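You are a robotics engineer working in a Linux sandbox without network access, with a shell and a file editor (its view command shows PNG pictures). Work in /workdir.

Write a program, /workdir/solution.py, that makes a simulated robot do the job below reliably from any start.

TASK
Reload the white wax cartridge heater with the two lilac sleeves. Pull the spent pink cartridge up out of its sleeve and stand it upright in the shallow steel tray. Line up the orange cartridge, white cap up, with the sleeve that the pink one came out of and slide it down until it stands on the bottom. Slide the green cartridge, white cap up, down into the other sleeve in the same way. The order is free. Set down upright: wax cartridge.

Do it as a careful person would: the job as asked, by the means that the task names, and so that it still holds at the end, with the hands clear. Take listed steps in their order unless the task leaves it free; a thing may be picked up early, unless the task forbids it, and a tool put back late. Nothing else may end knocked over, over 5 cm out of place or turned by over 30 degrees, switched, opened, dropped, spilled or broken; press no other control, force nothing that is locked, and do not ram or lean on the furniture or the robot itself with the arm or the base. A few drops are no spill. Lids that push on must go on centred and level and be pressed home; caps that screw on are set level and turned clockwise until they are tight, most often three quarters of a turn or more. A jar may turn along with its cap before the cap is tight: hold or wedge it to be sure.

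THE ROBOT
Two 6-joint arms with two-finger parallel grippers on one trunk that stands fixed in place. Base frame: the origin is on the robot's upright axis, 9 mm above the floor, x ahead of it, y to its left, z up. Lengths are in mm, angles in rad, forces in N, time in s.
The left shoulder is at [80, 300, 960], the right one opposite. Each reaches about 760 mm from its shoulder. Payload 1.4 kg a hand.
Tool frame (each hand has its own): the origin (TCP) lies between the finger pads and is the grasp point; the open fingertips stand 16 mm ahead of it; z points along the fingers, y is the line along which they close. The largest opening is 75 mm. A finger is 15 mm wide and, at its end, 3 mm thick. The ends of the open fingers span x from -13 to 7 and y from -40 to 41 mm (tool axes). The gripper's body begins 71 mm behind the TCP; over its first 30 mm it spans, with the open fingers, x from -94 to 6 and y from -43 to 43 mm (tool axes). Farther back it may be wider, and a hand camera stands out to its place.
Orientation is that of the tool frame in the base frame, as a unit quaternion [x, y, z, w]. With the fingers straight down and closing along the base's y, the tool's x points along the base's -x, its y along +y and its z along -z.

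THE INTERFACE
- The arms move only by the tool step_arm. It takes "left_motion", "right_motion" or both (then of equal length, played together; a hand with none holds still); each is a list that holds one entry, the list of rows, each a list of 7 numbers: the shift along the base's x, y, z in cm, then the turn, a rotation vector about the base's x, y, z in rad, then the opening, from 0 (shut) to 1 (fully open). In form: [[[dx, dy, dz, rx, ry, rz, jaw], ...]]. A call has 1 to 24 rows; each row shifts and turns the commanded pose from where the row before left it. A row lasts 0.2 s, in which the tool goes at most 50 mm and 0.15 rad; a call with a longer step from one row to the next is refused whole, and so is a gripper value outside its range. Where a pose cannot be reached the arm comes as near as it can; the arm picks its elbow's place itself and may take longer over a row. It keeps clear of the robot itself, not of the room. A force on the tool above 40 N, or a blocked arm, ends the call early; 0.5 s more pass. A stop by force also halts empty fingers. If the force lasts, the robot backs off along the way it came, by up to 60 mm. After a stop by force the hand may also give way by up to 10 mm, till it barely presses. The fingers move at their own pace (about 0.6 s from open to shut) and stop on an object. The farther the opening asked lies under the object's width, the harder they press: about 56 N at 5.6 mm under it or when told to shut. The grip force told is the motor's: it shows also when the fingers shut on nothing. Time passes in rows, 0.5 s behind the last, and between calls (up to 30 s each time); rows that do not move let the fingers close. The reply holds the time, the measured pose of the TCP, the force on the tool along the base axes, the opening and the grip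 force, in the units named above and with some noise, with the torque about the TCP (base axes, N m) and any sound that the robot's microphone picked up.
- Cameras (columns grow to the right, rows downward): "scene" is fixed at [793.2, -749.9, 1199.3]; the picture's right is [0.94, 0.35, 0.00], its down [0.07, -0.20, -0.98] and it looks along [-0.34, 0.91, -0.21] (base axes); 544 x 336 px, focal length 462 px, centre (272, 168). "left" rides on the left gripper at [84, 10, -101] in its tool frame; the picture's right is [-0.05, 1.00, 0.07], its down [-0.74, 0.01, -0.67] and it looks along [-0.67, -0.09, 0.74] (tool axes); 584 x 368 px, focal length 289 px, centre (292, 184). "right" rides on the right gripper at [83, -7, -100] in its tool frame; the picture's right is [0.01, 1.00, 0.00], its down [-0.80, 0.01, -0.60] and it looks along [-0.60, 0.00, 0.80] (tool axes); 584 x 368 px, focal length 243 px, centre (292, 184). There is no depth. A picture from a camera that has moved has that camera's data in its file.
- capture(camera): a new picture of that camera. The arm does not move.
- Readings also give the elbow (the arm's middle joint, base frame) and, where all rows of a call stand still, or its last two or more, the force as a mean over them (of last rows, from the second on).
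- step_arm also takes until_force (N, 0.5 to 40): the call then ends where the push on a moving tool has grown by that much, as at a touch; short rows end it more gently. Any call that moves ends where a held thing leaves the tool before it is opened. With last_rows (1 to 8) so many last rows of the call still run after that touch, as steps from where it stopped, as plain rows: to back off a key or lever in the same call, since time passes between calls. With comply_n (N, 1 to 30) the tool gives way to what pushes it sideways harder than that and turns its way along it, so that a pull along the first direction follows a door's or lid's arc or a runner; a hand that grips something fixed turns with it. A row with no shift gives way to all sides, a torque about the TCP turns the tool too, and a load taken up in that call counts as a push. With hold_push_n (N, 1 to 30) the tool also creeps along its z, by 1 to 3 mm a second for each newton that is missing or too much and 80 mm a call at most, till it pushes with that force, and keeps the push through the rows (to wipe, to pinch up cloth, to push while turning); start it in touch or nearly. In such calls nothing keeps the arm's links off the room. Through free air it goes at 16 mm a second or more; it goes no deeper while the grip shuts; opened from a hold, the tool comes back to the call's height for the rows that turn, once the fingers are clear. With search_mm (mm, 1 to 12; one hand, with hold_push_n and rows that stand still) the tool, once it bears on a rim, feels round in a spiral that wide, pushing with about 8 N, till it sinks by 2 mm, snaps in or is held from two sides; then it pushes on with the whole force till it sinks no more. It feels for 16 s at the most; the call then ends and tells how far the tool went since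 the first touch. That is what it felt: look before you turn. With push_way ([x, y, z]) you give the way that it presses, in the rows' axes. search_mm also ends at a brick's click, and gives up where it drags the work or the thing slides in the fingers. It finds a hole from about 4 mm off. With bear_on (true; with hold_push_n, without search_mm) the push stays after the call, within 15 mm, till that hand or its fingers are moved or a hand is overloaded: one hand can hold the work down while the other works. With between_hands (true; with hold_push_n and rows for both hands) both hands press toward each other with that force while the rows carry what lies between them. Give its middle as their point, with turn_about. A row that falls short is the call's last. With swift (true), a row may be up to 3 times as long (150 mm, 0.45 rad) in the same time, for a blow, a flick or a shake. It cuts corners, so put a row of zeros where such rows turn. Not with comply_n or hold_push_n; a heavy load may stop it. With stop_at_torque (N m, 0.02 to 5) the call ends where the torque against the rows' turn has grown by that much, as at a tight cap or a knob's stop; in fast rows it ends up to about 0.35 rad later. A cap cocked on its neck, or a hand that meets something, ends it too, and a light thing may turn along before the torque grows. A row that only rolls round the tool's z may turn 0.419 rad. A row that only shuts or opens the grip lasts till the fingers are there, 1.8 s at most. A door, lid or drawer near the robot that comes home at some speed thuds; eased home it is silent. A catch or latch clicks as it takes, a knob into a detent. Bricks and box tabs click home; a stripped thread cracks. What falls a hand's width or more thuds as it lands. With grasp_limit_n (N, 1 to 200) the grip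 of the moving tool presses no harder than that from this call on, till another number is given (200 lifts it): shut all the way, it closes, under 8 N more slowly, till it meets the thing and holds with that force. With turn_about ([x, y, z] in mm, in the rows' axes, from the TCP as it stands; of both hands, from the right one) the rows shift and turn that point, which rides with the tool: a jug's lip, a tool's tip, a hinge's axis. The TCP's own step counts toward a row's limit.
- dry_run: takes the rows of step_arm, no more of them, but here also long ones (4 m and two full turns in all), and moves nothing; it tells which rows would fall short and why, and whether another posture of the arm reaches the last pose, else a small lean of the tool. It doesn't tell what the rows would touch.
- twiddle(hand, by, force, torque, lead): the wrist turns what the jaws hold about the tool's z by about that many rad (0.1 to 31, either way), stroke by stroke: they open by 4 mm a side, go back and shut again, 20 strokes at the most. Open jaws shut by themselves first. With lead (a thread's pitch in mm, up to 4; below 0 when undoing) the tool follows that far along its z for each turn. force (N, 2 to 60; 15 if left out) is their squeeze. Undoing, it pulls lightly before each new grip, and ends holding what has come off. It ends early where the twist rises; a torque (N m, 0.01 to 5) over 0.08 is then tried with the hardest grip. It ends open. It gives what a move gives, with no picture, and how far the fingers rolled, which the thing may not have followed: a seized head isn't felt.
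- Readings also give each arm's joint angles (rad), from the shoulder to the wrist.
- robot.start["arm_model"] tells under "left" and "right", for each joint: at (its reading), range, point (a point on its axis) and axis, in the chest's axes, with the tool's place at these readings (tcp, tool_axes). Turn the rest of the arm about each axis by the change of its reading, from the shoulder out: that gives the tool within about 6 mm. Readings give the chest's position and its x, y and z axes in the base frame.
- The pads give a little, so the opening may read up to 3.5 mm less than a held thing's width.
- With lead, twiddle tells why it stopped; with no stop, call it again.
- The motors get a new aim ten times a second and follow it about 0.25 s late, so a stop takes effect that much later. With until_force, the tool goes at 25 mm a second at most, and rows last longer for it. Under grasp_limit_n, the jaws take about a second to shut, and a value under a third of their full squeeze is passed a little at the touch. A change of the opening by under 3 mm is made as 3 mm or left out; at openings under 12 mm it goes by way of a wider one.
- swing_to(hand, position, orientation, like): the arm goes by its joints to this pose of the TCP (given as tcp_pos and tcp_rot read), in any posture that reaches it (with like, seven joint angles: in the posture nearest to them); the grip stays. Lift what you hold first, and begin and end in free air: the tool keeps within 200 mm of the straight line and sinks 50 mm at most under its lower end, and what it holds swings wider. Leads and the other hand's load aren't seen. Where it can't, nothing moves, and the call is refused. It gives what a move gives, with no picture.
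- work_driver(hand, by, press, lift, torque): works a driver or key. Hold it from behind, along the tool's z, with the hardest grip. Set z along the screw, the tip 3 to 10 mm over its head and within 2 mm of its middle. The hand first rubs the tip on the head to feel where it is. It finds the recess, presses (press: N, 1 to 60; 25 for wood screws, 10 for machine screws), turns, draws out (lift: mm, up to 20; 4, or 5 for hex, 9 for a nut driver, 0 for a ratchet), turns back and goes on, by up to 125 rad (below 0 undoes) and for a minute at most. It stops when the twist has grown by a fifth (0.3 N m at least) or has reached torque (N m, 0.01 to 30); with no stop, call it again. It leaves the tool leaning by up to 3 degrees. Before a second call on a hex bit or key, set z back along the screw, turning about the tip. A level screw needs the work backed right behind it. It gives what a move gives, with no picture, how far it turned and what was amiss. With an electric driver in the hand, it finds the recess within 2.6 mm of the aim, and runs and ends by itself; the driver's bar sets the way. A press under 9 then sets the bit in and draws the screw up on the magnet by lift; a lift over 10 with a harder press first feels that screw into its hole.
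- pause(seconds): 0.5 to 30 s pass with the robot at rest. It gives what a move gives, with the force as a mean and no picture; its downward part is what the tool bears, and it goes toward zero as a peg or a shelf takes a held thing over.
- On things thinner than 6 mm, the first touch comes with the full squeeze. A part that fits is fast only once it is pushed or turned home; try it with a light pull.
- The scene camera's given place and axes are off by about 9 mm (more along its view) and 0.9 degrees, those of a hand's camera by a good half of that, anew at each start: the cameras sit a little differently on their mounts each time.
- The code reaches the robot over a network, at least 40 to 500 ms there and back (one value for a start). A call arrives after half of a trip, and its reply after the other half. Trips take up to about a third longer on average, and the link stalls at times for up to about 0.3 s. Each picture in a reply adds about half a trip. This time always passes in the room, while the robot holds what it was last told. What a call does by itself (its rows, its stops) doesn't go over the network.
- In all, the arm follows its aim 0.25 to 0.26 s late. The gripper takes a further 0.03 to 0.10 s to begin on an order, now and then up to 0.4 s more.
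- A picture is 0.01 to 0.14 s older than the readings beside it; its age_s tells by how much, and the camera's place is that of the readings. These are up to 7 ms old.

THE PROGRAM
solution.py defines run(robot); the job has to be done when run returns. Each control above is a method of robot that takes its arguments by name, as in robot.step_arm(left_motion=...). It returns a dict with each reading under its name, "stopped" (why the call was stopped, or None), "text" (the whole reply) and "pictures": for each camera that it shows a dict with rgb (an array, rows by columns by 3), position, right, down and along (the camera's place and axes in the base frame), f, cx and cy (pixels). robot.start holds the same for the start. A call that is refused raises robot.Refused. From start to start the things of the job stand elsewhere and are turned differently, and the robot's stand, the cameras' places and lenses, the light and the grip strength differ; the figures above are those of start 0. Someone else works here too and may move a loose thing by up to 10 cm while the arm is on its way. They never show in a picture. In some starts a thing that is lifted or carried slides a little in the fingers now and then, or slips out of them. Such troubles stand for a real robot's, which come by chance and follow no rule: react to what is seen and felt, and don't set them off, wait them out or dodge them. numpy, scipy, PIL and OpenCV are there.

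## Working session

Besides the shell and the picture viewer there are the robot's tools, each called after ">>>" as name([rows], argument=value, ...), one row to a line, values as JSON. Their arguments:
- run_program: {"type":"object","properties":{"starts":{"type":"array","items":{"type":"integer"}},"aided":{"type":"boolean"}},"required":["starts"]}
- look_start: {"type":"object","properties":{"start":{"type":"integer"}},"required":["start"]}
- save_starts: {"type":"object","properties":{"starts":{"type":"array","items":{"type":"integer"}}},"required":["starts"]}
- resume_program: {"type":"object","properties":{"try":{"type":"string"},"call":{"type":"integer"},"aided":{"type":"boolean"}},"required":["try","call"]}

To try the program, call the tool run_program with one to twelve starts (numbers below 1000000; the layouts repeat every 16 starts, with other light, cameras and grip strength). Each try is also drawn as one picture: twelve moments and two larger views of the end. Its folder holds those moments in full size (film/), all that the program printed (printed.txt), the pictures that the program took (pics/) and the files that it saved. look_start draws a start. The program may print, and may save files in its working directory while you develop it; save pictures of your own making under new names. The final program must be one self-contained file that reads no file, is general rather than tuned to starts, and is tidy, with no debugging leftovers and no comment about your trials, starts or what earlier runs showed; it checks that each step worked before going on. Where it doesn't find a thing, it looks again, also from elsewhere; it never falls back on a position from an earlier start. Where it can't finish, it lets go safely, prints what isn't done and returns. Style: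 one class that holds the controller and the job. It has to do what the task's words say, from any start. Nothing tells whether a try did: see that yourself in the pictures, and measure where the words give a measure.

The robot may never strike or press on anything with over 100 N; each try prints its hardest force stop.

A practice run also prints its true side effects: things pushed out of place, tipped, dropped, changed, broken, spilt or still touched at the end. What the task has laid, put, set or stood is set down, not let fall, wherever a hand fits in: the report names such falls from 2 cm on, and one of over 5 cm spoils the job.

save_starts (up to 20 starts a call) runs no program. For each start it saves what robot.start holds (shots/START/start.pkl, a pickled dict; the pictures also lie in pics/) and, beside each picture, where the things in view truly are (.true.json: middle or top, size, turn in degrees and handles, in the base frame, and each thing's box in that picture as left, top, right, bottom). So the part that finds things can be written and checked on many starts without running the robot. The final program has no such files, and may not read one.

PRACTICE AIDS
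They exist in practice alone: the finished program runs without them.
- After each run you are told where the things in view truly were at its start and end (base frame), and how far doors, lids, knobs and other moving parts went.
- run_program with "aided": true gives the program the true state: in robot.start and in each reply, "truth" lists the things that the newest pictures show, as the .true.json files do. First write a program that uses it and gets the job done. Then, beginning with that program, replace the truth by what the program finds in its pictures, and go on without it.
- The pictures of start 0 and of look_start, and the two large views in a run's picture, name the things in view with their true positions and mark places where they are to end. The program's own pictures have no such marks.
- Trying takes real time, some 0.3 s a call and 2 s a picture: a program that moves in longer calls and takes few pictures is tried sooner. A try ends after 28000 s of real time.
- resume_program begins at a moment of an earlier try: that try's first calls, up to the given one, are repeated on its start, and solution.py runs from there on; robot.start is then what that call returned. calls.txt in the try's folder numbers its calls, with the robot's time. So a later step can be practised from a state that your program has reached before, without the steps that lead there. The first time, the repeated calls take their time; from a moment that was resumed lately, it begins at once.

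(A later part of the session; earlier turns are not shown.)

```bash
cd /workdir/dev && cat p3_estimate.py
```

```text
class Reloader:
    """Sees, plans and moves; run() does the job."""

    def __init__(self, robot):
        self.robot = robot
        self.rng = np.random.default_rng(0)
        self.state, self.covariance, self.slots, self.calibrated = np.zeros(0), np.zeros((0, 0)), {}, None
        self.joints, self.opening, self.fingers = {}, {}, {}
        self.note(robot.start)
        self.jaw = dict.fromkeys(HANDS, FULL_OPENING)
        self.drag = {hand: np.zeros(6) for hand in HANDS}
        self.engaged, self.spent_side, self.setbacks = None, 0, 0
        self.views, self.blank, self.wood = {}, {}, {}
        self.mount = {name: camera_pose(picture) for name, picture in robot.start["pictures"].items()}

        self.reset("stand", np.diag([3 * DEG, 20]) ** 2)
        for camera in (*HANDS, "scene"):
            self.reset((camera, "mount"), self.loose(14, 1) if camera == "scene" else self.loose(5, 0.6))
            self.reset((camera, "focal"), np.array([[0.008 ** 2]]))
        for hand in HANDS:
            self.mount[hand] = inv(forward(hand, self.joints[hand])[0]) @ self.mount[hand]
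            self.reset((hand, "offset"), np.diag(np.array([0.4, 0.4, 0.7, 2.2, 1.5, 2.5]) * DEG) ** 2)
            self.reset((hand, "gain"), np.diag(np.array([0.3, 0.4, 0.3, 0.4, 0.5, 0.4]) * DEG) ** 2)
            self.reset((hand, "tool"), self.loose(3, 0.3))
            self.reset((hand, "play"), self.loose(1.5, 0.3))

        cartridge = cartridge_shape()
        models = dict(heater=heater_shape(), green=cartridge, orange=cartridge, tray=tray_shape(), pink=cartridge)
        self.things = {name: Record(model=model, tint=name if name in CARTRIDGES else "pale",
                                    pose=None, hand=None, grasp=None) for name, model in models.items()}
        for name in self.things:
            self.reset(name, self.loose(1, 1))
        axes = [np.arange(low, high, CELL) for low, high in zip(AREA_LOW, AREA_HIGH)]
        self.cells = np.stack([*np.meshgrid(*axes), np.zeros((len(axes[1]), len(axes[0])))], -1)
        self.bare, self.covered = np.zeros((2, *self.cells.shape[:2]), bool)
        self.clutter_distance = np.full(self.bare.shape, np.inf)
        self.counter_edge = AREA_LOW[0]

    # ------------------------------------------------------------ the filter

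    @staticmethod
    def loose(mm, degrees):
        """The covariance of a pose that is unsure by so much, alike or axis by axis."""
        return np.diag(np.r_[np.broadcast_to(mm, 3), np.broadcast_to(degrees, 3) * DEG] ** 2)

    def reset(self, key, covariance):
        """Begin a part of the state anew, at zero and independent of all else."""
        if key not in self.slots:
            self.slots[key] = slice(len(self.state), len(self.state) + len(covariance))
            self.state = np.pad(self.state, (0, len(covariance)))
            self.covariance = np.pad(self.covariance, (0, len(covariance)))
        self.fade(key, 0, covariance)

    def fade(self, key, keep, noise):
        """Keep only a share of a part of the state, and grow less sure of it."""
        slot = self.slots[key]
        self.state[slot] *= keep
        self.covariance[slot] *= keep
        self.covariance[:, slot] *= keep
        self.covariance[slot, slot] += noise

    def linearise(self, pose_of):
        """A pose that depends on the state, and its derivative by the state."""
        poses = pose_of(self.state + 1e-6 * np.eye(len(self.state) + 1, len(self.state), -1))
        return poses[0], gap(poses[0], poses[1:]).T / 1e-6

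    def absorb(self, slope, prior, step, posterior):
        """Update the state, given that slope @ state, unsure by prior, proved to be off by step."""
        gain = self.covariance @ slope.T @ inv(prior)
        self.state = self.state + gain @ step
        self.covariance = self.covariance - gain @ (prior - posterior) @ gain.T
        self.covariance = (self.covariance + self.covariance.T) / 2

    def part(self, key, state=None):
        return (self.state if state is None else state)[..., self.slots[key]]

    def stand(self, state=None):
        """The base frame in the world; the search for the counter begins a hand under the shoulders."""
        stand = self.part("stand", state)
        return pose((stand[..., 1:] + 100 - ARM_ROOT[2]) * Z, stand[..., :1] * Z)

    def true_joints(self, hand, joints, state=None):
        return joints + self.part((hand, "offset"), state) + self.part((hand, "gain"), state) * (joints - JOINT_MIDDLE)

    def tool_error(self, hand, state=None):
        return nudged(np.eye(4), self.part((hand, "tool"), state) + self.part((hand, "play"), state))

    def tool(self, hand, joints=None, state=None):
        """Where the tool truly is when the joints read as given (or as they read now)."""
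        joints = self.true_joints(hand, self.joints[hand] if joints is None else joints, state)
        return self.stand(state) @ forward(hand, joints)[0] @ self.tool_error(hand, state)

    def joints_for(self, hand, tool):
        """What the joints have to read for the tool to be truly at the pose(s)."""
        true = backward(hand, inv(self.stand()) @ tool @ inv(self.tool_error(hand)))
        return 2 * true - self.true_joints(hand, true)

    def lens(self, camera, state=None):
        """A camera's pose on its hand, or in the base frame."""
        return nudged(self.mount[camera], self.part((camera, "mount"), state))

    def camera(self, camera, state=None):
        return (self.stand(state) if camera == "scene" else self.tool(camera, None, state)) @ self.lens(camera, state)

    def where(self, name, state=None):
        thing = self.things[name]
        place = nudged(thing.pose, self.part(name, state))
        return self.tool(thing.hand, None, state) @ place if thing.hand else place

    def known(self):
        return [name for name, thing in self.things.items() if thing.pose is not None]

    def expect(self, name, place, covariance, hand=None):
        """Take a thing to be at a place in the world, or in a hand's frame."""
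        self.things[name].pose, self.things[name].hand = place, hand
        self.reset(name, covariance)

    # ------------------------------------------------------------ seeing

    def aim(self, view):
        """Give a view its camera's best known pose and focal length."""
        view.pose = self.camera(view.camera)
        view.focal = view.told_focal * (1 + self.part((view.camera, "focal"))[0])

    def mask_robot(self, view):
        """Note for each pixel from which depth on the robot hides the room."""
        self.aim(view)
        view.robot_depth = np.full(view.rgb.shape[:2], 1e4, np.float32)
        balls = np.concatenate([self.balls(hand, self.joints[hand]) for hand in HANDS if hand != view.camera])
        balls[:, :3] = carry(inv(view.pose), balls[:, :3])
        ring = np.array([[np.cos(a), np.sin(a)] for a in np.arange(12) * np.pi / 6])
        for *centre, radius in sorted(balls[balls[:, 2] > balls[:, 3] + 5], key=lambda ball: -ball[2]):
            across = unit(np.cross(centre, Y))
            rim = centre + radius * ring @ [across, unit(np.cross(centre, across))]
            cv2.fillConvexPoly(view.robot_depth, project(view, rim).astype(np.int32), centre[2] - radius)
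        if view.camera in HANDS:
            finger = FINGER_HULL + Y * self.opening[view.camera] / 2
            palm = np.array(list(itertools.product((-70, 8), (-46, 46), (-68, -110))), float)
            own = np.zeros(view.rgb.shape[:2], np.uint8)
            for hull in (finger, finger * [1, -1, 1], palm):
                pixels = project(view, carry(inv(self.lens(view.camera)), hull))
                cv2.fillConvexPoly(own, cv2.convexHull(pixels.astype(np.int32)), 1)
            view.robot_depth[cv2.dilate(own, np.ones((7, 7))) > 0] = 0
            rimmed = cv2.dilate(own, np.ones((25, 25)), borderType=cv2.BORDER_CONSTANT, borderValue=1)
            self.blank.setdefault(view.camera, Record(**{**vars(view), "robot_depth": 1e4 * (1 - rimmed)}))

    def level(self, view):
        """Correct the camera's turn by the room's straight lines."""
        place, slope = self.linearise(lambda state: self.camera(view.camera, state))
        prior = slope[3:] @ self.covariance @ slope[3:].T + (0.15 * DEG) ** 2 * np.eye(3)
        normals, length = room_lines(view)
        axes, information, _ = square_up(normals, length, place[:3, :3], 1.3 * np.sqrt(np.trace(prior)))
        miss = Rotation.from_matrix(axes @ place[:3, :3].T).as_rotvec()
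        if miss @ inv(prior + inv(information)) @ miss < 30:
            posterior = inv(inv(prior) + information)
            self.absorb(slope[3:], prior, posterior @ information @ miss, posterior)

    def fit(self, view, model, tint, pose_of, solids=()):
        """Fit a model whose pose in the world is pose_of(state); the state is left as it is."""
        self.aim(view)
        place, slope = self.linearise(lambda state: inv(self.camera(view.camera, state)) @ pose_of(state))
        slope = np.r_[slope, np.eye(len(self.state))[self.slots[view.camera, "focal"]]]
        prior = slope @ self.covariance @ slope.T + np.diag([model.roughness] * 3 + [0.2 * DEG] * 3 + [0.002]) ** 2
        fit = fit_outline(view, model, tint, place, prior, solids, self.rng)
        if fit:
            fit.view, fit.update = view, (slope, prior, fit.step, fit.covariance)
            fit.likeness = fit.match + 0.3 * fit.colour
            fit.merit = np.sqrt(fit.count) * (fit.likeness - 0.75) - 0.02 * fit.surprise
        return fit

    def fit_thing(self, view, name):
        back, thing = inv(self.camera(view.camera)), self.things[name]
        solids = [(back @ self.where(other), self.things[other].model) for other in self.known() if other != name]
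        solids += [(back @ self.tool(hand), self.fingers[hand]) for hand in HANDS]
        if thing.hand == view.camera:
            view = unmasked(view)
        return self.fit(view, thing.model, view.tints[thing.tint], lambda state: self.where(name, state), solids)

    def accept(self, name, fit):
        self.absorb(*fit.update)
        fit.view.matches[name] = fit.match

    def track(self, view, name):
        """Measure a thing in a view, if it shows about where it is expected; a held one is surely there."""
        fit = self.fit_thing(view, name)
        if fit:
            view.matches[name] = 0
            alike = fit.match > 0.55 and fit.likeness > (0.7 if fit.count > 60 else 0.78)
            if fit.surprise < 30 and (alike or self.things[name].hand and fit.match > 0.5):
                self.accept(name, fit)

    def take_view(self, camera):
        view = self.views[camera] = new_view(camera, self.robot.capture(camera=camera)["pictures"][camera])
        self.mask_robot(view)
        self.level(view)
        if camera not in self.wood:
            self.aim(view)
            middle = self.cells[(abs(self.cells[..., :2] - (AREA_LOW + AREA_HIGH) / 2) < (130, 450)).all(-1)]
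            points = carry(inv(view.pose), middle)
            self.wood[camera] = np.percentile(read(view.chroma, project(view, points[in_sight(view, points)])), 80, 0)
        view.tints = colour_maps(view, self.wood[camera])
        return view

    def look(self, *cameras):
        """Take pictures and measure all known things in them; returns the names of those seen."""
        resting = [name for name in self.known() if not self.things[name].hand]
        for name in resting:
            self.fade(name, 1, self.loose((0.3, 0.3, 0.02), (0.01, 0.01, 0.2)))
        views = [self.take_view(camera) for camera in cameras]
        for view in views:
            fits = {name: self.fit_thing(view, name) for name in resting}
            for _, name in sorted((-fit.match, name) for name, fit in fits.items() if fit):
                self.track(view, name)
        for name in self.held(*cameras):
            self.find_in_fingers(name, views)
        return {name for view in views for name, match in view.matches.items() if match}

    def sees(self, hand, name):
        """Whether a hand's camera shows a thing, at the first look or at a second."""
        return any(name in self.look(hand) for _ in range(2))

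    def calibrate(self):
        """From the first pictures: how the room is turned, and how each camera sits on its hand."""
        view = new_view("scene", self.robot.start["pictures"]["scene"])
        self.mask_robot(view)
        normals, length = room_lines(view)
        axes = max((square_up(normals, length, (pose(turn=angle * DEG * Z) @ view.pose)[:3, :3], 3 * DEG)
                    for angle in range(-20, 21, 4)), key=lambda result: result[2])[0]
        self.part("stand")[0] = Rotation.from_matrix(axes @ view.pose[:3, :3].T).as_rotvec()[2]
        for hand in HANDS:
            self.measure_fingers(new_view(hand, self.robot.start["pictures"][hand]))
        self.calibrated = self.state.copy(), self.covariance.copy()

    def forget(self):
        """Drop all that was measured since the first pictures."""
        self.state, self.covariance = (part.copy() for part in self.calibrated)
        self.bare[:] = self.covered[:] = False
        for thing in self.things.values():
            thing.pose = None

    def measure_fingers(self, view):
        fit = self.fit(unmasked(view), fingers_shape(self.opening[view.camera]), None, lambda state: self.tool(view.camera, None, state))
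        if fit and fit.match > 0.63 and fit.surprise < 30:
            self.absorb(*fit.update)

    def resting_poses(self, name, lying, step):
        """All the ways in which a thing might rest on the counter, at every so many cells."""
        stances, turn = [np.eye(4)], np.arange(0, 180, 15)
        if name == "heater":
            turn = np.arange(-40, 41, 8)
        elif lying:
            stances = [pose(THICK / 2 * Z, np.pi / 2 * Y) @ pose(-TALL / 2 * Z),
                       pose(WIDE / 2 * Z, np.pi / 2 * X) @ pose(-TALL / 2 * Z)]
            turn = np.arange(0, 360, 15)
        turned = pose(turn=np.outer(turn * DEG, Z))[:, None] @ np.array(stances)
        cells = self.cells[::step, ::step]
        return (pose(cells[cells[..., 0] > self.counter_edge][:, None, None]) @ turned).reshape(-1, 4, 4)

    def choose(self, name, options, views, hand=None):
        """Put a thing at the option (pose, covariance, handicap) that scores best; gives its score or 0."""
        thing, best = self.things[name], Record(score=0.3, option=None)
        before = self.state.copy(), self.covariance.copy(), thing.pose, thing.hand
        for *option, handicap in options:
            self.expect(name, *option, hand)
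            fits = sorted(filter(None, (self.fit_thing(view, name) for view in views)), key=lambda fit: -fit.merit)
            score = sum(fit.merit for fit in fits) - handicap
            if score > best.score:
                best = Record(score=score, option=option, fits=fits)
        self.state, self.covariance, thing.pose, thing.hand = before
        if best.option:
            self.expect(name, *best.option, hand)
            self.accept(name, best.fits[0])
            for fit in best.fits[1:]:
                self.track(fit.view, name)
        return best.score if best.option else 0

    def find(self, name, lying=False):
        """Search the newest pictures for a thing, wherever it may be; tells how surely it was found."""
        thing, views = self.things[name], list(self.views.values())
        options = [(self.where(name), self.loose((2, 2, 0.5), (0.3, 0.3, 2)), 0)] if name in self.known() else []
        thing.pose = None
        grid = self.resting_poses(name, lying, 2)
        unsure = self.loose((10, 10, 5), (5, 5, 8)) if lying else self.loose((12, 12, 0.1), (0.1, 0.1, 7))
        for view in views:
            view.matches.pop(name, None)
            self.aim(view)
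            options += [(raised(place, self.floor_under(name, place)), unsure, 0.3)
                        for place in likely_poses(view, thing.model, view.tints[thing.tint], grid, self.rng)]
        if name in CARTRIDGES:
            options += [(self.sleeve(side), self.loose((1.5, 1.5, 1), (1, 1, 2)), 0.3) for side in (-1, 1)]
        places = np.array([place for place, _, _ in options]).reshape(-1, 4, 4)
        colour = [colour_scores(view, thing.model, view.tints[thing.tint], inv(view.pose) @ places) for view in views]
        return self.choose(name, itertools.compress(options, np.max(colour, 0) > 0.15), views)

    def confirm(self, name):
        """Search anew for a resting thing, unless the newest pictures all show it well where it was."""
        matches = [view.matches[name] for view in self.views.values() if name in view.matches]
        if np.mean(matches or 0) < 0.74 and self.find(name) < 1.5 and name in CARTRIDGES:
            self.find(name, lying=True)

    def find_in_fingers(self, name, views):
        """Measure how a cartridge sits between the pads: as before, or slid and turned."""
        thing = self.things[name]
        place, lever = inv(thing.grasp), np.eye(6)
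        lever[:3, 3:] = np.cross(place[:3, 3], np.eye(3))
        firm, slack = (lever @ self.loose((mm, 0.6, mm), (0.6, degrees, 0.6)) @ lever.T
                       for mm, degrees in ((1.5, 0.9), (3, 4 if len(views) > 1 else 0.9)))
        options = [(place, firm, 0), *((place @ pose(slid * Z), slack, 0.4) for slid in range(-42, 15, 7))]
        self.choose(name, options, views, thing.hand)
        step = slip(thing.grasp, inv(self.in_hand(name)))
        if norm(step[:3]) > 3 or norm(step[3:]) > 3 * DEG:
            thing.grasp = thing.grasp @ pose(step[:3], step[3:])

    def floor_under(self, name, place):
        """The height on which a thing rests there: the tray's floor or the counter."""
        if name not in CARTRIDGES or "tray" not in self.known():
            return 0.0
        return TRAY_FLOOR * (abs((inv(self.where("tray")) @ place)[:2, 3]) < TRAY_INSIDE).all()

    def sleeve(self, side):
        """The pose of a cartridge that stands in the left (1) or right (-1) sleeve."""
        return self.where("heater") @ pose((0, side * SLEEVE_Y, SLEEVE_FLOOR))

    def map_counter(self):
        """Mark where the hands' newest pictures show bare wood, and where something unknown."""
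        for view in (self.views[hand] for hand in HANDS if hand in self.views):
            self.aim(view)
            back = inv(view.pose)
            points = carry(back, self.cells.reshape(-1, 3))
            shown = unhidden(view, points, [(back @ self.where(name), self.things[name].model) for name in self.known()])
            wood = read(view.tints["wood"], project(view, points)) > 0.5
            self.bare |= (shown & wood).reshape(self.bare.shape)
            self.covered |= (shown & ~wood).reshape(self.bare.shape)
        middle = abs(self.cells[:, 0, 1]) < 400
        wooden = self.bare[middle].sum(0) > 0.6 * (self.bare | self.covered)[middle].sum(0)
        ahead = self.cells[0, :, 0]
        self.counter_edge = ahead[~wooden & (ahead < self.where("heater")[0, 3] - 60)].max(initial=AREA_LOW[0])
        unknown = (self.covered & ~self.bare & (ahead > self.counter_edge + 20)).astype(np.uint8)
        bulky = cv2.morphologyEx(unknown, cv2.MORPH_OPEN, np.ones((5, 5)))
        self.clutter_distance = CELL * cv2.distanceTransform(1 - bulky, cv2.DIST_L2, 3)
```

```bash
cd /workdir/dev && cat p4_motion.py
```

```text
    # ------------------------------------------------------------ moving

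    def note(self, reply):
        for hand in HANDS:
            tool = pose(reply[f"{hand}_tcp_pos"], Rotation.from_quat(reply[f"{hand}_tcp_rot"]).as_rotvec())
            self.joints[hand], self.opening[hand] = backward(hand, tool), reply[f"{hand}_opening"]
            self.fingers[hand] = fingers_shape(self.opening[hand])

    def held(self, *hands):
        return [name for name, thing in self.things.items() if thing.hand in hands]

    def in_hand(self, name):
        """A held thing's pose in the tool's frame."""
        return nudged(self.things[name].pose, self.part(name))

    def balls(self, hand, joints, loaded=False, opening=None):
        """Balls (x, y, z, radius) in the world that cover an arm at the joint reading(s)."""
        opening = np.asarray(self.opening[hand] if opening is None else opening)
        finger = FINGER_BALLS + opening[..., None, None] * [0, 0.5, 0, 0]
        lens = self.lens(hand)
        camera = lens[:3, 3] - 14 * lens[:3, 2]
        rigid = [GRIPPER_BALLS, [[*camera, 20], [*camera * [0.65, 1, 1], 12], [*camera * [0.35, 1, 1], 12]]]
        rigid += [np.c_[carry(self.in_hand(name), CARTRIDGE_BALLS[:, :3]), CARTRIDGE_BALLS[:, 3]]
                  for name in self.held(hand) if loaded]
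        _, elbow, wrist, motor = forward(hand, self.true_joints(hand, joints))[1]
        arm = np.stack([motor, *np.linspace(wrist, elbow, 6)], -2)
        parts = [(self.tool(hand, joints), part) for part in (finger, finger * [1, -1, 1, 1], np.concatenate(rigid))]
        parts.append((self.stand(), np.concatenate([arm, np.full_like(arm[..., :1], 42)], -1)))
        return np.concatenate([carry_balls(place, part) for place, part in parts], -2)

    def clearance(self, balls, ignoring=(), others=None, floor=True):
        """How far each ball is from the counter, all that stands on it, the trunk and other balls."""
        points = balls[..., :3]
        beside = on_map(self.clutter_distance, points)
        distances = [points[..., 2] + (0 if floor else np.inf), np.hypot(beside, np.maximum(points[..., 2] - CLUTTER_HEIGHT, 0)),
                     box_distance(carry(inv(self.stand()), points), *TRUNK)]
        for name in set(self.known()) - set(ignoring):
            local = carry(inv(self.where(name)), points)
            distances += [box_distance(local, low, high) for low, high, _ in self.things[name].model.boxes]
        if others is not None:
            apart = cdist(points.reshape(-1, 3), others[:, :3]) - others[:, 3]
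            distances.append(apart.min(1).reshape(beside.shape))
        return np.min(distances, 0) - balls[..., 3]

    def moved(self, hand, before):
        """The farther an arm has moved, the less holds of what was seen of its play."""
        keep = np.exp(-norm(self.joints[hand] - before) / 0.25)
        self.fade((hand, "play"), keep, (1 - keep ** 2) * self.loose(1.5, 0.3))
        self.views.pop(hand, None)

    def play(self, hand, path):
        """Take an arm through joint readings given row by row, aiming ahead against the friction."""
        path = np.concatenate([[self.joints[hand]], path])
        aims = []
        for joints, change in zip(path, np.diff(path, axis=0, prepend=path[:1])):
            self.drag[hand] = np.clip(self.drag[hand] + change / (0.12 * DEG), -1, 1)
            aims.append(joints + JOINT_DRAG * self.drag[hand])
        tools = forward(hand, np.array(aims))[0]
        steps = gap(tools[:-1], tools[1:])
        rows = np.c_[steps[:, :3] / 10, steps[:, 3:], np.full(len(steps), self.jaw[hand] / FULL_OPENING)]
        reply = self.robot.step_arm(**{f"{hand}_motion": [rows.tolist()]}, grasp_limit_n=GRIP_FORCE)
        self.note(reply)
        self.moved(hand, path[0])
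        self.check_grip(hand)
        if reply["stopped"]:
            self.drag[hand][:] = 0
            raise Setback(f"the {hand} arm was stopped: {reply['stopped']}")

    def slide(self, hand, goal, speed=70.0):
        """Move the tool along a straight line, at so many mm a second on average."""
        start = self.tool(hand)
        step = gap(start, goal)
        rows = int(min(max(norm(step[:3]) / (0.2 * speed), norm(step[3:]) / 0.07) + 2, MOST_ROWS))
        self.play(hand, self.joints_for(hand, nudged(start, eased(rows)[:, None] * step)))

    def settle(self, hand, goal, speed=70.0, slack=1):
        """Slide to a pose and make up for what the soft joints fall short."""
        for _ in range(3):
            if near(self.tool(hand), goal, slack):
                break
            self.slide(hand, goal, speed)

    def set_jaws(self, hand, opening):
        self.jaw[hand] = opening
        self.play(hand, [self.joints[hand]] * 3)

    def route(self, hand, goal):
        """Joint stops from here to a tool pose: of many tried, the way that is shortest and clearest."""
        ends = np.array([self.tool(hand), goal])
        first = self.joints[hand]
        last = np.clip(self.joints_for(hand, goal), JOINT_LOW - JOINT_SPARE, JOINT_HIGH + JOINT_SPARE)
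        other = self.balls(OTHER[hand], self.joints[OTHER[hand]])
        for boldness in (1, 1.5, 2, 2):
            detours = self.rng.uniform((-100, -60, 0, -0.1, -0.3, -0.2), (30, 60, 150, 0.1, 0.1, 0.2), (120, 2, 6))
            detours *= np.linspace(0, boldness, len(detours))[:, None, None] ** 0.7
            detours += self.rng.uniform(0, 0.6, (120, 2, 1)) ** 2 * gap(ends, ends[::-1])
            vias = np.clip(self.joints_for(hand, nudged(ends, detours)), JOINT_LOW, JOINT_HIGH)
            paths = np.array([along([first, *via, last], np.linspace(0, 1, 40)) for via in vias])
            balls = self.balls(hand, paths, loaded=True)
            clear = self.clearance(balls, self.held(hand), other).min(-1)
            stride = norm(np.diff(balls, axis=1), axis=-1).max(-1)
            risk = 40 * np.exp(-np.maximum(clear, -50) / 12)
            for name in self.held(hand):  # a load goes well over things, and stays over the counter
                under = carry_balls(self.tool(hand, paths) @ self.in_hand(name), np.array([[0, 0, -15, 25.0]]))
                risk += 15 * ramp(self.clearance(under, [name], floor=False)[..., 0], 12, -12)
                risk += 3 * ramp(under[..., 0, 0] - self.counter_edge, 90, 20)
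            cost = dot(stride, 1 + (risk[:, 1:] + risk[:, :-1]) / 2)
            cost[clear.min(1) < min(12, clear[0, 0], max(clear[0, -1], 0)) - 2] = np.inf
            if np.isfinite(cost.min()):
                return [first, *vias[cost.argmin()], last]
        raise Setback(f"the {hand} arm has no free way")

    def travel(self, hand, goal):
        """Take the tool to a pose, round all that is in the way."""
        if norm(self.joints_for(hand, goal) - self.joints[hand]) < 0.06:
            return
        stops = self.route(hand, goal)
        shares = np.linspace(0, 1, 200)
        tools = self.tool(hand, along(stops, shares))
        steps = gap(tools[:-1], tools[1:])
        pace = 18 if self.held(hand) else 25
        rows = np.r_[0, np.cumsum(np.maximum(norm(steps[:, :3], axis=1) / pace, norm(steps[:, 3:], axis=1) / 0.075))]
        calls = int(rows[-1] // (MOST_ROWS - 3)) + 1
        for call in range(calls):
            progress = (call + eased(int(rows[-1] / calls) + 3)) / calls
            self.play(hand, along(stops, np.interp(progress * rows[-1], rows, shares)))
```

```bash
cd /workdir/dev && cat p5_job.py; sed -n 300,333p p1_geometry.py; cat wrap.py
```

```text
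    # ------------------------------------------------------------ planning

    def lift_from(self, places):
        """How far a cartridge has to rise from the place(s) to be free of sleeve, tray or counter."""
        return np.where(places[..., 2, 3] > SLEEVE_FLOOR - 15, SLEEVE_RIM - SLEEVE_FLOOR + 22, 42)

    def stages(self, places, grasps):
        """The tool's poses for work at a place: standing off, grasping and having lifted."""
        tools = places @ grasps
        return np.stack([tools @ pose(-STANDOFF * Z), tools, raised(tools, self.lift_from(places)[..., None])])

    def efforts(self, hand, name, places, grasps):
        """How awkward each grasp is at each place; infinite where it can't be done."""
        joints = self.joints_for(hand, self.stages(places[:, None], grasps))
        room = joint_room(joints).min(0)
        effort, reached = np.full(room.shape, np.inf), room > 0
        if reached.any():
            opening = np.broadcast_to(open_width(grasps), room.shape)[reached]
            clear = self.clearance(self.balls(hand, joints[:, reached], opening=opening), [name]).min(0)
            fingers, rest = clear[:, :2 * len(FINGER_BALLS)].min(1), clear[:, 2 * len(FINGER_BALLS):].min(1)
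            awkward = 2 * np.exp(-room[reached] / 0.12) + np.exp(-fingers / 8) + 4 * np.exp(-rest / 14)
            effort[reached] = np.where((fingers > 0) & (rest > 6), awkward, np.inf)
        return effort

    def goals(self, name):
        """Where a cartridge may end, and how much each such place is to be avoided."""
        if name != "pink":
            return self.sleeve(self.spent_side if name == "orange" else -self.spent_side)[None], np.zeros(1)
        offset, turn = np.array(list(itertools.product(range(-40, 41, 10), range(0, 180, 10))), float).T
        places = self.where("tray") @ pose(offset[:, None] * X + TRAY_FLOOR * Z, turn[:, None] * DEG * Z)
        return places, (offset / 35) ** 2

    def spare_places(self, name):
        """Places on bare wood where a cartridge can wait, and how much each is to be avoided."""
        places = self.resting_poses(name, False, 5)
        foot = places[:, :3, 3]
        bare = CELL * cv2.distanceTransform(self.bare.astype(np.uint8), cv2.DIST_L2, 3)
        free = self.clearance(np.c_[foot + 20 * Z, np.zeros(len(foot))], [name], floor=False)
        inland = foot[:, 0] - self.counter_edge
        usable = (on_map(bare, foot) > 20) & (free > 42) & (inland > 45) & (abs(foot[:, 1]) < 450)
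        return places[usable], np.exp((45 - inland[usable]) / 30) + 0.5 * np.exp((42 - free[usable]) / 20)

    def plan(self, name, anywhere=False):
        """The first transfer of the easiest series that takes a cartridge to its goal, or None."""
        thing = self.things[name]
        grasps = possible_grasps(lying=tilt(self.where(name)) > 45 * DEG)
        if thing.hand:
            grasps = np.concatenate([grasps, [inv(self.in_hand(name))]])
        spares, spare_cost = self.spare_places(name)
        goals, goal_cost = (spares, spare_cost) if anywhere else self.goals(name)
        vacant = self.clearance(carry_balls(goals, CARTRIDGE_BALLS), [name, HOST[name]], floor=False).min(-1) > 0
        places = np.concatenate([goals, spares, [self.where(name)]])
        # A cartridge is the same after a half turn. The table's axes are hand, half turn, place, grasp.
        turned = np.array([places, places @ pose(turn=np.pi * Z)])
        table = np.array([[self.efforts(hand, name, either, grasps) for either in turned] for hand in HANDS])
        effort = table.min(1)
        remaining = np.r_[np.where(vacant, goal_cost, np.inf), np.full(len(spares) + 1, np.inf)]
        for _ in range(3):
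            putting = (effort + remaining[:, None]).min(1, keepdims=True)
            remaining[len(goals):-1] = (effort + putting).min((0, 2))[len(goals):-1] + spare_cost + 2
        # After setbacks in a row, chance varies the grasp or the aim, so that a failure doesn't repeat.
        chance = np.clip(self.setbacks - 1, 0, 3)
        taking = effort[:, -1:] + self.rng.exponential(chance, (2, 1, len(grasps)))
        if thing.hand:
            taking[:] = np.inf
            taking[HANDS.index(thing.hand), 0, -1] = 0
        total = taking + effort + remaining[:, None]
        if not np.isfinite(total.min()):
            return None
        hand, place, grasp = np.unravel_index(total.argmin(), total.shape)
        source, target = (turned[table[hand, :, k, grasp].argmin(), k] for k in (-1, place))
        if thing.hand:
            target = target @ pose(self.rng.uniform(-chance, chance, 3) * (X + Y))
        host = HOST[name] if place < len(goals) and not anywhere else None
        return Record(name=name, hand=HANDS[hand], grasp=grasps[grasp], host=host, cost=total.min(),
                      take=inv(places[-1]) @ source @ grasps[grasp],
                      place=inv(self.where(host)) @ target if host else target)

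    def target(self, plan):
        return self.where(plan.host) @ plan.place if plan.host else plan.place

    def lookout_for(self, plan):
        """A pose from which the idle hand's camera sees the cartridge come down, clear of the work."""
        hand, name = OTHER[plan.hand], plan.name
        stops = self.joints_for(plan.hand, self.stages(self.target(plan), plan.grasp))
        busy = self.balls(plan.hand, along(stops, np.linspace(0, 1, 9)), loaded=True).reshape(-1, 4)
        foot = raised(self.target(plan), self.lift_from(self.target(plan)) - 15)
        marks = carry(foot, np.array([[0, y, z] for y in (-25, 25) for z in (-25, 0, 45, 110)], float))

        bearing, slope, distance, aside, steeper = self.rng.uniform(
            (-1.6, 0.2, 170, -0.5, 0.25), (1.6, 0.9, 420, 0.5, 0.55), (4000, 5)).T
        drawback = distance / 700 + 0.3 * abs(slope - 0.55) + 0.8 * abs(abs(bearing) - 0.7)
        eyes = foot[:3, 3] - distance[:, None] * pointing(0, bearing, slope)[:, :3, 2]
        poses = pointing(eyes, bearing + aside, slope + steeper) @ pose(-self.lens(hand)[:3, 3])
        joints = self.joints_for(hand, poses)
        keep = np.flatnonzero(joint_room(joints) > 0.05)[:1200]
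        poses, eyes = poses[keep], eyes[keep]
        clear = self.clearance(self.balls(hand, joints[keep]), self.held(plan.hand), busy).min(-1)
        rays = np.linspace(marks, eyes[:, None], 16)[1:-3]
        open_rays = self.clearance(np.concatenate([rays, np.full_like(rays[..., :1], 3)], -1), [name, plan.host],
                                   self.balls(plan.hand, stops[2])).min(0) > 0
        framed = in_sight(self.blank[hand], carry(inv(poses @ self.lens(hand)), marks))
        score = (open_rays & framed).mean(1) - drawback[keep] - np.exp((30 - clear) / 15)
        if not (clear > 25).any():
            return lookout(hand, *ASIDE)
        return poses[np.where(clear > 25, score, -np.inf).argmax()]

    # ------------------------------------------------------------ the job

    def refresh(self):
        """Look, and search for whatever isn't where it was; returns whether all things are known."""
        self.look(*HANDS, "scene")
        for name, thing in self.things.items():
            if not thing.hand and (name == "heater" or "heater" in self.known()):
                self.confirm(name)
        return len(self.known()) == len(self.things)

    def check_unmoved(self, name, hand):
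        """Make sure that a thing was not moved while the hand was on its way to it."""
        before = self.where(name)
        self.look(hand, OTHER[hand], "scene")
        self.confirm(name)
        if name not in self.known() or not near(self.where(name), before, 15):
            raise Setback(f"not where it was: {name}")

    def survey(self):
        """Look over the counter with the empty hands, from more places until all things are found."""
        hands = [hand for hand in HANDS if not self.held(hand)]
        hands.sort(key=lambda hand: SIDE[hand] * self.tool(hand)[1, 3])  # one that reaches across leaves first
        for number, spot in enumerate(LOOKOUTS):
            for hand in hands:
                self.jaw[hand] = FULL_OPENING
                self.attempt(self.travel, hand, lookout(hand, *spot))
            mapped, complete = self.bare.any(), self.refresh()
            # Pictures that disagree, or setbacks in a row, hint at a false match that misleads the filter.
            discord = any(0 < sum(map(bool, view.matches.values())) < len(view.matches) / 2
                          for view in self.views.values())
            if len(hands) == 2 and (number < 2 and discord or number == 0 and self.setbacks % 4 == 3):
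                self.forget()
            elif complete:
                self.map_counter()
                if mapped:
                    return
        missing = set(self.things) - set(self.known())
        if missing:
            raise Setback(f"not found: {', '.join(sorted(missing))}")

    def in_place(self, name):
        if not {name, HOST[name]} <= set(self.known()) or self.things[name].hand:
            return False
        if name == "pink":
            place, slack = inv(raised(self.where("tray"), TRAY_FLOOR)) @ self.where(name), [*TRAY_INSIDE - 12, 6]
        else:
            place, slack = inv(self.goals(name)[0][0]) @ self.where(name), [10, 10, 5]
        return (abs(place[:3, 3]) < slack).all() and tilt(place) < 8 * DEG

    def undone(self):
        return [name for name in CARTRIDGES if not self.in_place(name)]

    def check_grip(self, hand):
        if self.opening[hand] < 6:
            for name in self.held(hand):
                self.things[name].pose = self.things[name].hand = None
            raise Setback(f"the {hand} hand holds nothing")

    def pick(self, plan):
        """Close in on a cartridge by sight, lift it, and see that it still sits well in the fingers."""
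        hand, name = plan.hand, plan.name
        self.jaw[hand] = float(open_width(plan.grasp))
        self.travel(hand, self.where(name) @ plan.take @ pose(-STANDOFF * Z))
        self.engaged = hand
        for back in (STANDOFF - 25, 0, 0):
            self.fade(name, 1, self.loose((3, 3, 0), (0, 0, 6)))
            if back:
                self.check_unmoved(name, hand)
            elif not self.sees(hand, name):
                raise Setback(f"the {name} cartridge isn't in front of the fingers")
            self.settle(hand, self.where(name) @ plan.take @ pose(-back * Z))
        source = self.where(name) @ plan.take @ inv(plan.grasp)
        lifted = raised(self.tool(hand), self.lift_from(source))
        self.set_jaws(hand, 0)
        if abs(self.opening[hand] - grip_width(plan.grasp)) > 6:
            raise Setback(f"the fingers didn't close squarely on the {name} cartridge")
        step = slip(plan.grasp, inv(source) @ self.tool(hand))
        self.things[name].grasp = plan.grasp @ pose(step[:3], step[3:])
        self.expect(name, inv(self.things[name].grasp), self.loose(2, 1), hand)
        self.settle(hand, lifted, 35, slack=2)
        self.look(hand, OTHER[hand])
        if inv(self.in_hand(name))[2, 3] > GRASP_HEIGHT + 14:
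            self.touch_down(Record(**{**vars(plan), "host": None, "place": source}))
            raise Setback(f"the {name} cartridge slid in the fingers and was set back")
        self.engaged = None

    def line_up(self, plan, height):
        """Hold the cartridge so high over its place, and correct that by sight till it is right."""
        hand, name = plan.hand, plan.name
        for _ in range(4):
            missing = {name, plan.host or name} - self.look(hand, OTHER[hand], "scene")
            if missing:
                raise Setback(f"not where it was: {', '.join(sorted(missing))}")
            wanted = raised(self.target(plan), height)
            if near(self.where(name), wanted, 1.6 if plan.host == "heater" else 2):
                break
            self.settle(hand, wanted @ inv(self.in_hand(name)), 35)

    def height(self, plan):
        return gap(self.target(plan), self.where(plan.name))[2]

    def touch_down(self, plan):
        """Lower the cartridge by small steps till it is seen to be down and sinks no more, and let go."""
        hand, name = plan.hand, plan.name
        line = self.target(plan) @ inv(self.in_hand(name))
        stalled, height = 0, self.height(plan)
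        while stalled < np.interp(height, (-1, 2, 8), (3, 8, 32)) and height > -5:
            aim = max(height - np.clip(height / 2, 4, 16), -8)
            # Making up for sideways misses would only build up force while the cartridge is held back.
            start = self.tool(hand) if stalled > 2 else raised(line, gap(line, self.tool(hand))[2])
            self.slide(hand, raised(start, aim - height), 18)
            if not self.sees(hand, name):
                raise Setback(f"the {name} cartridge isn't properly between the fingers")
            height = self.height(plan)
            stalled = max(stalled + height - aim, 0) if height < 12 or height - aim > 6 else 0
        if stalled > 10:
            self.slide(hand, raised(self.tool(hand), 0.8 * stalled - 6), 18)
        if height > (10 if plan.host == "heater" else 6):
            raise Setback(f"the {name} cartridge doesn't go all the way down")
        self.let_go(hand, open_width(plan.grasp))

    def put(self, plan):
        """Carry the held cartridge over its place and stand it there."""
        hand, name = plan.hand, plan.name
        lift = self.lift_from(self.target(plan))
        over = raised(self.target(plan), lift) @ inv(self.in_hand(name))
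        if joint_room(self.joints_for(hand, over)) < -0.12:
            raise Setback(f"the {name} cartridge can't reach its place as it sits in the fingers")
        self.travel(hand, over)
        self.travel(OTHER[hand], self.lookout_for(plan))
        if plan.host:
            self.check_unmoved(plan.host, hand)
        self.line_up(plan, lift - 10)
        self.engaged = hand
        low = max(lift - 50, 12)
        self.slide(hand, raised(self.target(plan), low) @ inv(self.in_hand(name)), 20)
        if self.height(plan) > low + 17:
            raise Setback(f"the {name} cartridge met something on its way down")
        self.line_up(plan, low + 2)
        self.touch_down(plan)

    def loosen(self, hand):
        for name in self.held(hand):
            self.expect(name, self.where(name), self.loose(3, 2))

    def let_go(self, hand, opening):
        """Open the fingers and draw them back."""
        self.loosen(hand)
        self.set_jaws(hand, float(opening))
        self.slide(hand, self.tool(hand) @ pose(-STANDOFF * Z), 50)
        self.engaged = None

    def get_clear(self, hand):
        """Take a hand that is at work away from it: upward with its load, or backward if empty."""
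        if self.held(hand):
            foot = self.where(*self.held(hand))[2, 3]
            free = SLEEVE_RIM + 22 if foot > SLEEVE_FLOOR - 15 else 42
            self.settle(hand, raised(self.tool(hand), max(free - foot, 0)), 35, slack=2)
        else:
            self.let_go(hand, WIDE + 16)

    def transfer(self, anywhere=False):
        """Take the next cartridge that can be moved to its goal, or to a place on the way there."""
        waiting = self.held(*HANDS) or self.undone()
        plan = next(filter(None, (self.plan(name, anywhere) for name in waiting)), None)
        if not plan:
            raise Setback(f"no way found to move: {', '.join(waiting)}")
        idle = OTHER[plan.hand]
        self.travel(idle, lookout(idle, *ASIDE))
        if not self.held(plan.hand):
            self.pick(plan)
        self.put(plan)

    def abandon(self, name):
        """Lower a held cartridge onto whatever is under it, and let go."""
        hand = self.things[name].hand
        stalled = 0
        while stalled < 15 and self.where(name)[2, 3] > -10:
            lower = raised(self.tool(hand), -10)
            self.slide(hand, lower, 20)
            stalled = max(stalled + gap(lower, self.tool(hand))[2] - 2, 0)
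        self.let_go(hand, WIDE + 16)

    def attempt(self, step, *arguments):
        """Do a step and tell whether it worked; if not, take the hand away from the work."""
        try:
            step(*arguments)
            return True
        except (Setback, self.robot.Refused) as setback:
            print(f"Setback: {setback}.")
            hand, self.engaged = self.engaged, None
            if hand:
                self.attempt(self.get_clear, hand)
            return False

    def run(self):
        self.calibrate()
        for hand in HANDS:
            self.attempt(self.slide, hand, lookout(hand, *RISEN), 100)
        for transfers in itertools.count():
            surveyed = self.attempt(self.survey) or self.attempt(self.survey)
            if surveyed and not self.spent_side:
                self.spent_side = np.sign((inv(self.where("heater")) @ self.where("pink"))[1, 3])
            exhausted = transfers == MOST_TRANSFERS or self.setbacks == MOST_SETBACKS_IN_A_ROW
            if not surveyed or not self.undone() or exhausted:
                break
            self.setbacks = 0 if self.attempt(self.transfer) else self.setbacks + 1
        for name in self.held(*HANDS):
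            if not self.attempt(self.transfer, True) and self.things[name].hand:
                self.attempt(self.abandon, name)
        for name in self.undone():
            print(f"Not done: the {name} cartridge doesn't stand in its place in the {HOST[name]}.")
        if not self.undone():
            print("The heater is reloaded and the spent cartridge stands in the tray.")


def run(robot):
    Reloader(robot).run()
                       [(0, z) for z in range(12, 105, 13)])
    cap = wall_spots(0, THICK / 2, WIDE / 2, list(itertools.product((-14, 0, 14), (116, 120))),
                     list(itertools.product((-4, 4), (116, 120))))
    return shape(edges, spots, [((-THICK / 2, -WIDE / 2, 0), (THICK / 2, WIDE / 2, 112), 6),
                                ((-THICK / 2, -WIDE / 2, 112), (THICK / 2, WIDE / 2, 124), 1.5),
                                ((-5.5, -20, 120), (5.5, 20, TALL), 6)], cap)


def heater_shape():
    base = (-67.8, -77.9, 4.2), (36.8, 77.9, SLEEVE_FLOOR), 11
    switch = (-98, 36, 8), (-68, 64, 48), 30
    edges, boxes = list(box_edges(*base, 0, True)), [base, switch]
    spots = list(wall_spots(-15.5 * X, 52.5, 78, [(-55, 35), (-30, 40), (20, 22)], [(-25, 32), (25, 32)]))
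    spots += [((-42, y, SLEEVE_FLOOR), Z) for y in (-50, -17, 17, 50)]
    for y in (-SLEEVE_Y, SLEEVE_Y):
        boxes.append(((-20.1, y - 34, SLEEVE_FLOOR), (20.1, y + 34, SLEEVE_RIM), 1))
        edges += [*box_edges(*boxes[-1], 0.6, True, (-1,)),
                  *ring_edges(np.array([0, y, SLEEVE_RIM]), 17.6, 29, 4, 0.3, False)]
        spots += wall_spots(y * Y, 20.2, 34.2, list(itertools.product((-18, 18), (78, 115))),
                            [(0, 78), (0, 115)])
    return shape(edges, spots, boxes)


def tray_shape():
    edges = list(ring_edges(19.4 * Z, 90.6, 50.5, 14, 1, True))
    spots = [((x, y, 19), Z) for x in (-72, -45, 45, 72) for y in (-34, 0, 34)]
    return shape(edges, spots, [((-90, -50, 0), (90, 50, 20), 12)], roughness=1.2)


def fingers_shape(opening):
    shift, mirrors = Y * opening / 2, ([1, 1, 1], [1, -1, 1])
    edges = [(*(FINGER_OUTLINE[i:i + 2] + shift) * mirror, X, X, 0, 1, False) for mirror in mirrors for i in (0, 2, 3)]
    boxes = [(*np.sort((box + shift) * mirror, 0), 0) for mirror in mirrors for box in FINGER_BOXES]
    return shape(edges, boxes=boxes, roughness=0.15)
"""Logging wrapper round the real program (development only)."""
import os,sys,pickle,time,traceback,numpy as np,cv2
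import full as F
from full import *
NAMES={'rose wax cartridge':'pink','honey wax cartridge':'orange','aloe wax cartridge':'green','kidney tray':'tray','wax cartridge heater':'heater'}
MID={'heater':[-15.5,0,66],'tray':[0,0,10]}
def f1(v,d=1):return '['+' '.join(f'{x:.{d}f}' for x in np.ravel(v))+']'
class Tape:
    def __init__(s,robot):
        s.r=robot;s.start=robot.start;s.log=[('start',{},robot.start)];s.Refused=robot.Refused;s.truth={};s.t=0;s.last=robot.start
    def __getattr__(s,k):
        def call(**kw):
            r=getattr(s.r,k)(**kw);s.log.append((k,kw,r));s.t=r.get('time_s',s.t)
            if k!='capture':s.last=r
            return r
        return call
class Dev(F.Reloader):
    out='.'
    def __init__(s,robot):
        s.f=open(s.out+'/dbg.txt','w');os.makedirs(s.out+'/ov',exist_ok=True);s.fits={};s.opts=[];s.margin=9
        super().__init__(robot)
    def L(s,*a):
        print(f'{len(s.robot.log)-1:3d} t={s.robot.t:.0f}',*a,file=s.f,flush=True)
    def truth(s):
        T={}
        for k,kw,r in s.robot.log[::-1]:
            if k!='capture':break
            for t in (r.get('truth') or []):
                if isinstance(t,dict) and t.get('name') in NAMES and 'centre' in t:T.setdefault(NAMES[t['name']],t)
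        return T
    def errs(s):
        o=[]
        for n,t in s.truth().items():
            if n in s.known():
                P=inv(s.stand())@s.where(n);c=carry(P,np.array([MID.get(n,[0,0,66.8])],float))[0]
                ax=P[:3,0] if n=='tray' else P[:3,1]
                o.append(f"{n}{f1(c-t['centre'],0)}y{(np.degrees(np.arctan2(ax[1],ax[0]))-t['yaw']+90)%180-90:.0f}t{np.degrees(tilt(P)):.0f}/{t['tilt']:.0f}")
        return ' '.join(o)
    def track(s,view,name,*a,**k):
        s.lastfit=None
        r=super().track(view,name,*a,**k);s.fits[id(view.matches),name]=s.lastfit
        return r
    def accept(s,name,fit):
        super().accept(name,fit);s.fits[id(fit.view.matches),name]=fit
    def fit_thing(s,view,name):
        f=super().fit_thing(view,name)
        if f and s.things[name].hand==view.camera:
            st,cv=s.state.copy(),s.covariance.copy();s.absorb(*f.update);s.opts.append((f.merit,inv(s.in_hand(name))[2,3]));s.state,s.covariance=st,cv
        return f
    def find_in_fingers(s,name,views):
        s.opts=[];super().find_in_fingers(name,views);z=inv(s.in_hand(name))[2,3]
        s.margin=max([m for m,g in s.opts if abs(g-z)<4],default=-9)-max([m for m,g in s.opts if abs(g-z)>=6],default=-9)
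    def fit(s,*a,**k):
        s.lastfit=super().fit(*a,**k);return s.lastfit
    def draw(s,view):
        s.aim(view);im=cv2.resize(view.rgb,None,fx=2,fy=2,interpolation=cv2.INTER_CUBIC);back=inv(view.pose);txt=[]
        cs,_=cv2.findContours(cv2.resize((view.robot_depth<5000).astype(np.uint8),None,fx=2,fy=2),cv2.RETR_LIST,cv2.CHAIN_APPROX_SIMPLE);cv2.drawContours(im,cs,-1,(90,90,255),1)
        for n in s.known():
            sm=outline(view,s.things[n].model,back@s.where(n),[(back@s.where(o),s.things[o].model) for o in s.known() if o!=n])
            for u in sm.pixels:cv2.circle(im,tuple(np.rint((u*2+.5)*8).astype(int)),10,(0,255,255) if view.matches.get(n) else (255,0,0),-1,cv2.LINE_AA,3)
            f=s.fits.get((id(view.matches),n))
            if f:txt.append(f"{n}{'+' if view.matches.get(n) else '-'}m{f.match:.2f}c{f.colour:.2f}n{f.count:.0f}s{f.surprise:.0f}")
        if view.camera!='scene':im=np.ascontiguousarray(im[::-1,::-1])
        cv2.putText(im,f'{view.no} {view.camera}',(5,25),0,.8,(255,255,0),2)
        cv2.imwrite(f'{s.out}/ov/{view.no:03d}{view.camera[0]}.jpg',im[...,::-1],[1,88])
        return f'{view.no}{view.camera[0]}: '+' '.join(txt)
    def look(s,*cams,**k):
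        n=len(s.robot.log);s.fits={};r=super().look(*cams,**k)
        for i,c in enumerate(cams):s.views[c].no=n+i;s.L('  look',s.draw(s.views[c]))
        e=s.errs()
        for n in s.held(*HANDS):e+=' grip'+f1(inv(s.in_hand(n))[:3,3])+f' mg{s.margin:.1f}'
        if e:s.L('  err',e)
        return r
    def find(s,name,*a,**k):
        t=time.process_time();r=super().find(name,*a,**k)
        s.L('find',name,a,k,f'{r:.1f}' if r else 'False',f1(s.where(name)[:3,3]) if r else '',f'{time.process_time()-t:.1f}s')
        return r
    def refresh(s,*a,**k):
        n=s.f.tell();r=super().refresh(*a,**k)
        for v in s.views.values():s.L('  refr',s.draw(v))
        s.L('  err',s.errs(),'stand',f1(s.part('stand')*[57.3,1]))
        return r
    def map_counter(s):
        super().map_counter()
        im=np.zeros((*s.bare.shape,3),np.uint8);im[s.covered]=(90,90,90);im[s.bare]=(60,120,170);im[s.clutter_distance==0]=(0,0,255)
        im[:,int((s.counter_edge-AREA_LOW[0])/CELL)]=255
        for n in s.known():
            for lo,hi,_ in s.things[n].model.boxes:
                P=carry(s.where(n),np.array(list(itertools.product(*zip(lo,hi)))))
                cv2.polylines(im,[cv2.convexHull(np.rint((P[:,:2]-AREA_LOW)/CELL).astype(np.int32))],True,(0,255,0))
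        cv2.imwrite(f'{s.out}/ov/map.png',cv2.resize(im.transpose(1,0,2)[::-1,::-1],None,fx=2,fy=2,interpolation=0))
    def play(s,hand,path,*a,**k):
        try:super().play(hand,path,*a,**k)
        finally:
            r=s.robot.last;g=gap(s.tool(hand,np.asarray(path)[-1]),s.tool(hand))
            s.L('  play',hand[0],len(path),'at',f1(s.tool(hand)[:3,3]),'off',f1(g[:3]),f1(g[3:]/DEG),'F',f1(r[hand+'_force'],0),'o',r[hand+'_opening'],r[hand+'_gripper_force'],r['stopped'] or '',[l for l in r['text'].split('\n') if 'sound' in l or 'heard' in l] or '')
    def route(s,hand,goal):
        st=super().route(hand,goal);P=along(st,np.linspace(0,1,60))
        c=s.clearance(s.balls(hand,P,loaded=True),s.held(hand),s.balls(OTHER[hand],s.joints[OTHER[hand]])).min(-1)
        s.L(' route',hand,'clear',f1([c[0],c.min(),c[-1]],0),'via',f1(s.tool(hand,np.array(st[1:]))[:,:3,3],0));return st
    def plan(s,name,*a,**k):
        t=time.process_time();p=super().plan(name,*a,**k)
        if not p:s.L('NOPLAN',name);return p
        T=s.target(p)@p.grasp;S=s.where(name)@p.take
        hd=lambda T:f'{np.degrees(np.arctan2(T[1,2],T[0,2])):.0f}'
        s.L('PLAN',name,p.hand,'w',grip_width(p.grasp),'pitch',f'{np.degrees(np.arcsin(-p.grasp[2,2])):.0f}','from',f1(S[:3,3],0),hd(S),'to',p.host,f1(T[:3,3],0),hd(T),f'cost {getattr(p,"cost",0):.2f} {time.process_time()-t:.1f}s');return p
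for nm in ['forget','survey','pick','put','line_up','let_go','touch_down']:
    def mk(nm):
        def m(s,*a,**k):
            s.L(nm.upper(),*[x for x in a if not isinstance(x,Record)])
            try:return getattr(F.Reloader,nm)(s,*a,**k)
            except Setback as e:
                if not hasattr(e,'told'):s.L('SETBACK in',nm,e);e.told=1
                raise
        return m
    if hasattr(F.Reloader,nm):setattr(Dev,nm,mk(nm))
class Misled(Dev):
    """Beliefs are falsified as if things had been moved away from the hand."""
    done=None
    def mislead(s,names,heading):
        s.done=s.done or set()
        if names[0] in s.done:return
        s.done.add(names[0]);g=np.random.default_rng();r=g.uniform(15,95 if names[0]!='heater' else 50);a=heading+np.pi+g.uniform(-1.5,1.5)
        s.L('PLAN mislead',names,f'{r:.0f} {np.degrees(a):.0f}')
        for n in names:s.things[n].pose=pose((r*np.cos(a),r*np.sin(a),0))@s.things[n].pose
    def pick(s,p):
        T=s.where(p.name)@p.take
        if p.name!='pink':s.mislead([p.name],np.arctan2(T[1,2],T[0,2]))
        super().pick(p)
    def put(s,p):
        if p.host:s.mislead([p.host],0)
        super().put(p)
class Toppler(Dev):
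    """Lets one cartridge fall over on a spare place."""
    done=False
    def touch_down(s,p):
        if s.done or p.host or p.name=='pink':return super().touch_down(p)
        s.done=True;T=s.target(p);sg=-np.sign(T[0,0])
        s.L('PLAN topple');s.settle(p.hand,raised(T,9)@pose(turn=sg*20*DEG*Y)@inv(s.in_hand(p.name)),20,3);s.let_go(p.hand,75)
def run(robot):
    tape=Tape(robot)
    try:globals()[open('/workdir/dev/fault.txt').read().strip()](tape).run()
    finally:
        pickle.dump(tape.log,open('log.pkl','wb'))
```

```bash
cd /workdir/dev && cat ed.py && awk 'length>120{print FILENAME":"FNR": "length}' p*.py; python -m pyflakes full.py 2>&1 | head; cat rep.py
```

```text
import glob
def rep(old,new,count=1):
    fs=[f for f in sorted(glob.glob('/workdir/dev/p[0-9]_*.py')) if old in open(f).read()]
    assert len(fs)==1,(len(fs),old[:70])
    s=open(fs[0]).read();assert count==0 or s.count(old)==count,(s.count(old),old[:70])
    open(fs[0],'w').write(s.replace(old,new))
def repdef(name,new):
    import re
    for f in sorted(glob.glob('/workdir/dev/p[0-9]_*.py')):
        s=open(f).read();m=re.search(r'^( *)def '+name+r'\(.*\n(?:\1 .*\n|\n(?=\1 ))*',s,re.M)
        if m:open(f,'w').write(s[:m.start()]+new.lstrip('\n')+s[m.end():]);return
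    assert 0,name
p3_estimate.py:244: 137
p3_estimate.py:332: 121
p4_motion.py:36: 129
python3.13: No module named pyflakes
# short report of runs: plans, setbacks, slides, relative errors of the held thing
import sys,re,glob,numpy as np
for d in sorted(sum((glob.glob(f'/workdir/runs/{a}*') for a in sys.argv[1:]),[])):
    print('==',d.split('/')[-1]);g=None
    for l in open(d+'/dbg.txt'):
        l=l.rstrip()
        if 'PLAN' in l:g=97;print(l[:120])
        elif 'SETBACK' in l or (' find ' in l and int(l.split()[0])>12) or (' find ' in l and 'False' in l):print(l[:150])
        elif ' play ' in l and re.search(r'o [\d.-]+ [\d.-]+ +\S',l):print(l[:60],re.search(r'F \[.*',l).group(0)[:200])
        m=re.search(r'grip\[(.*?)\]',l)
        if m:
            z=float(m.group(1).split()[2])
            if abs(z-g)>5:print('   slid',l.split()[0],m.group(0));g=z
```

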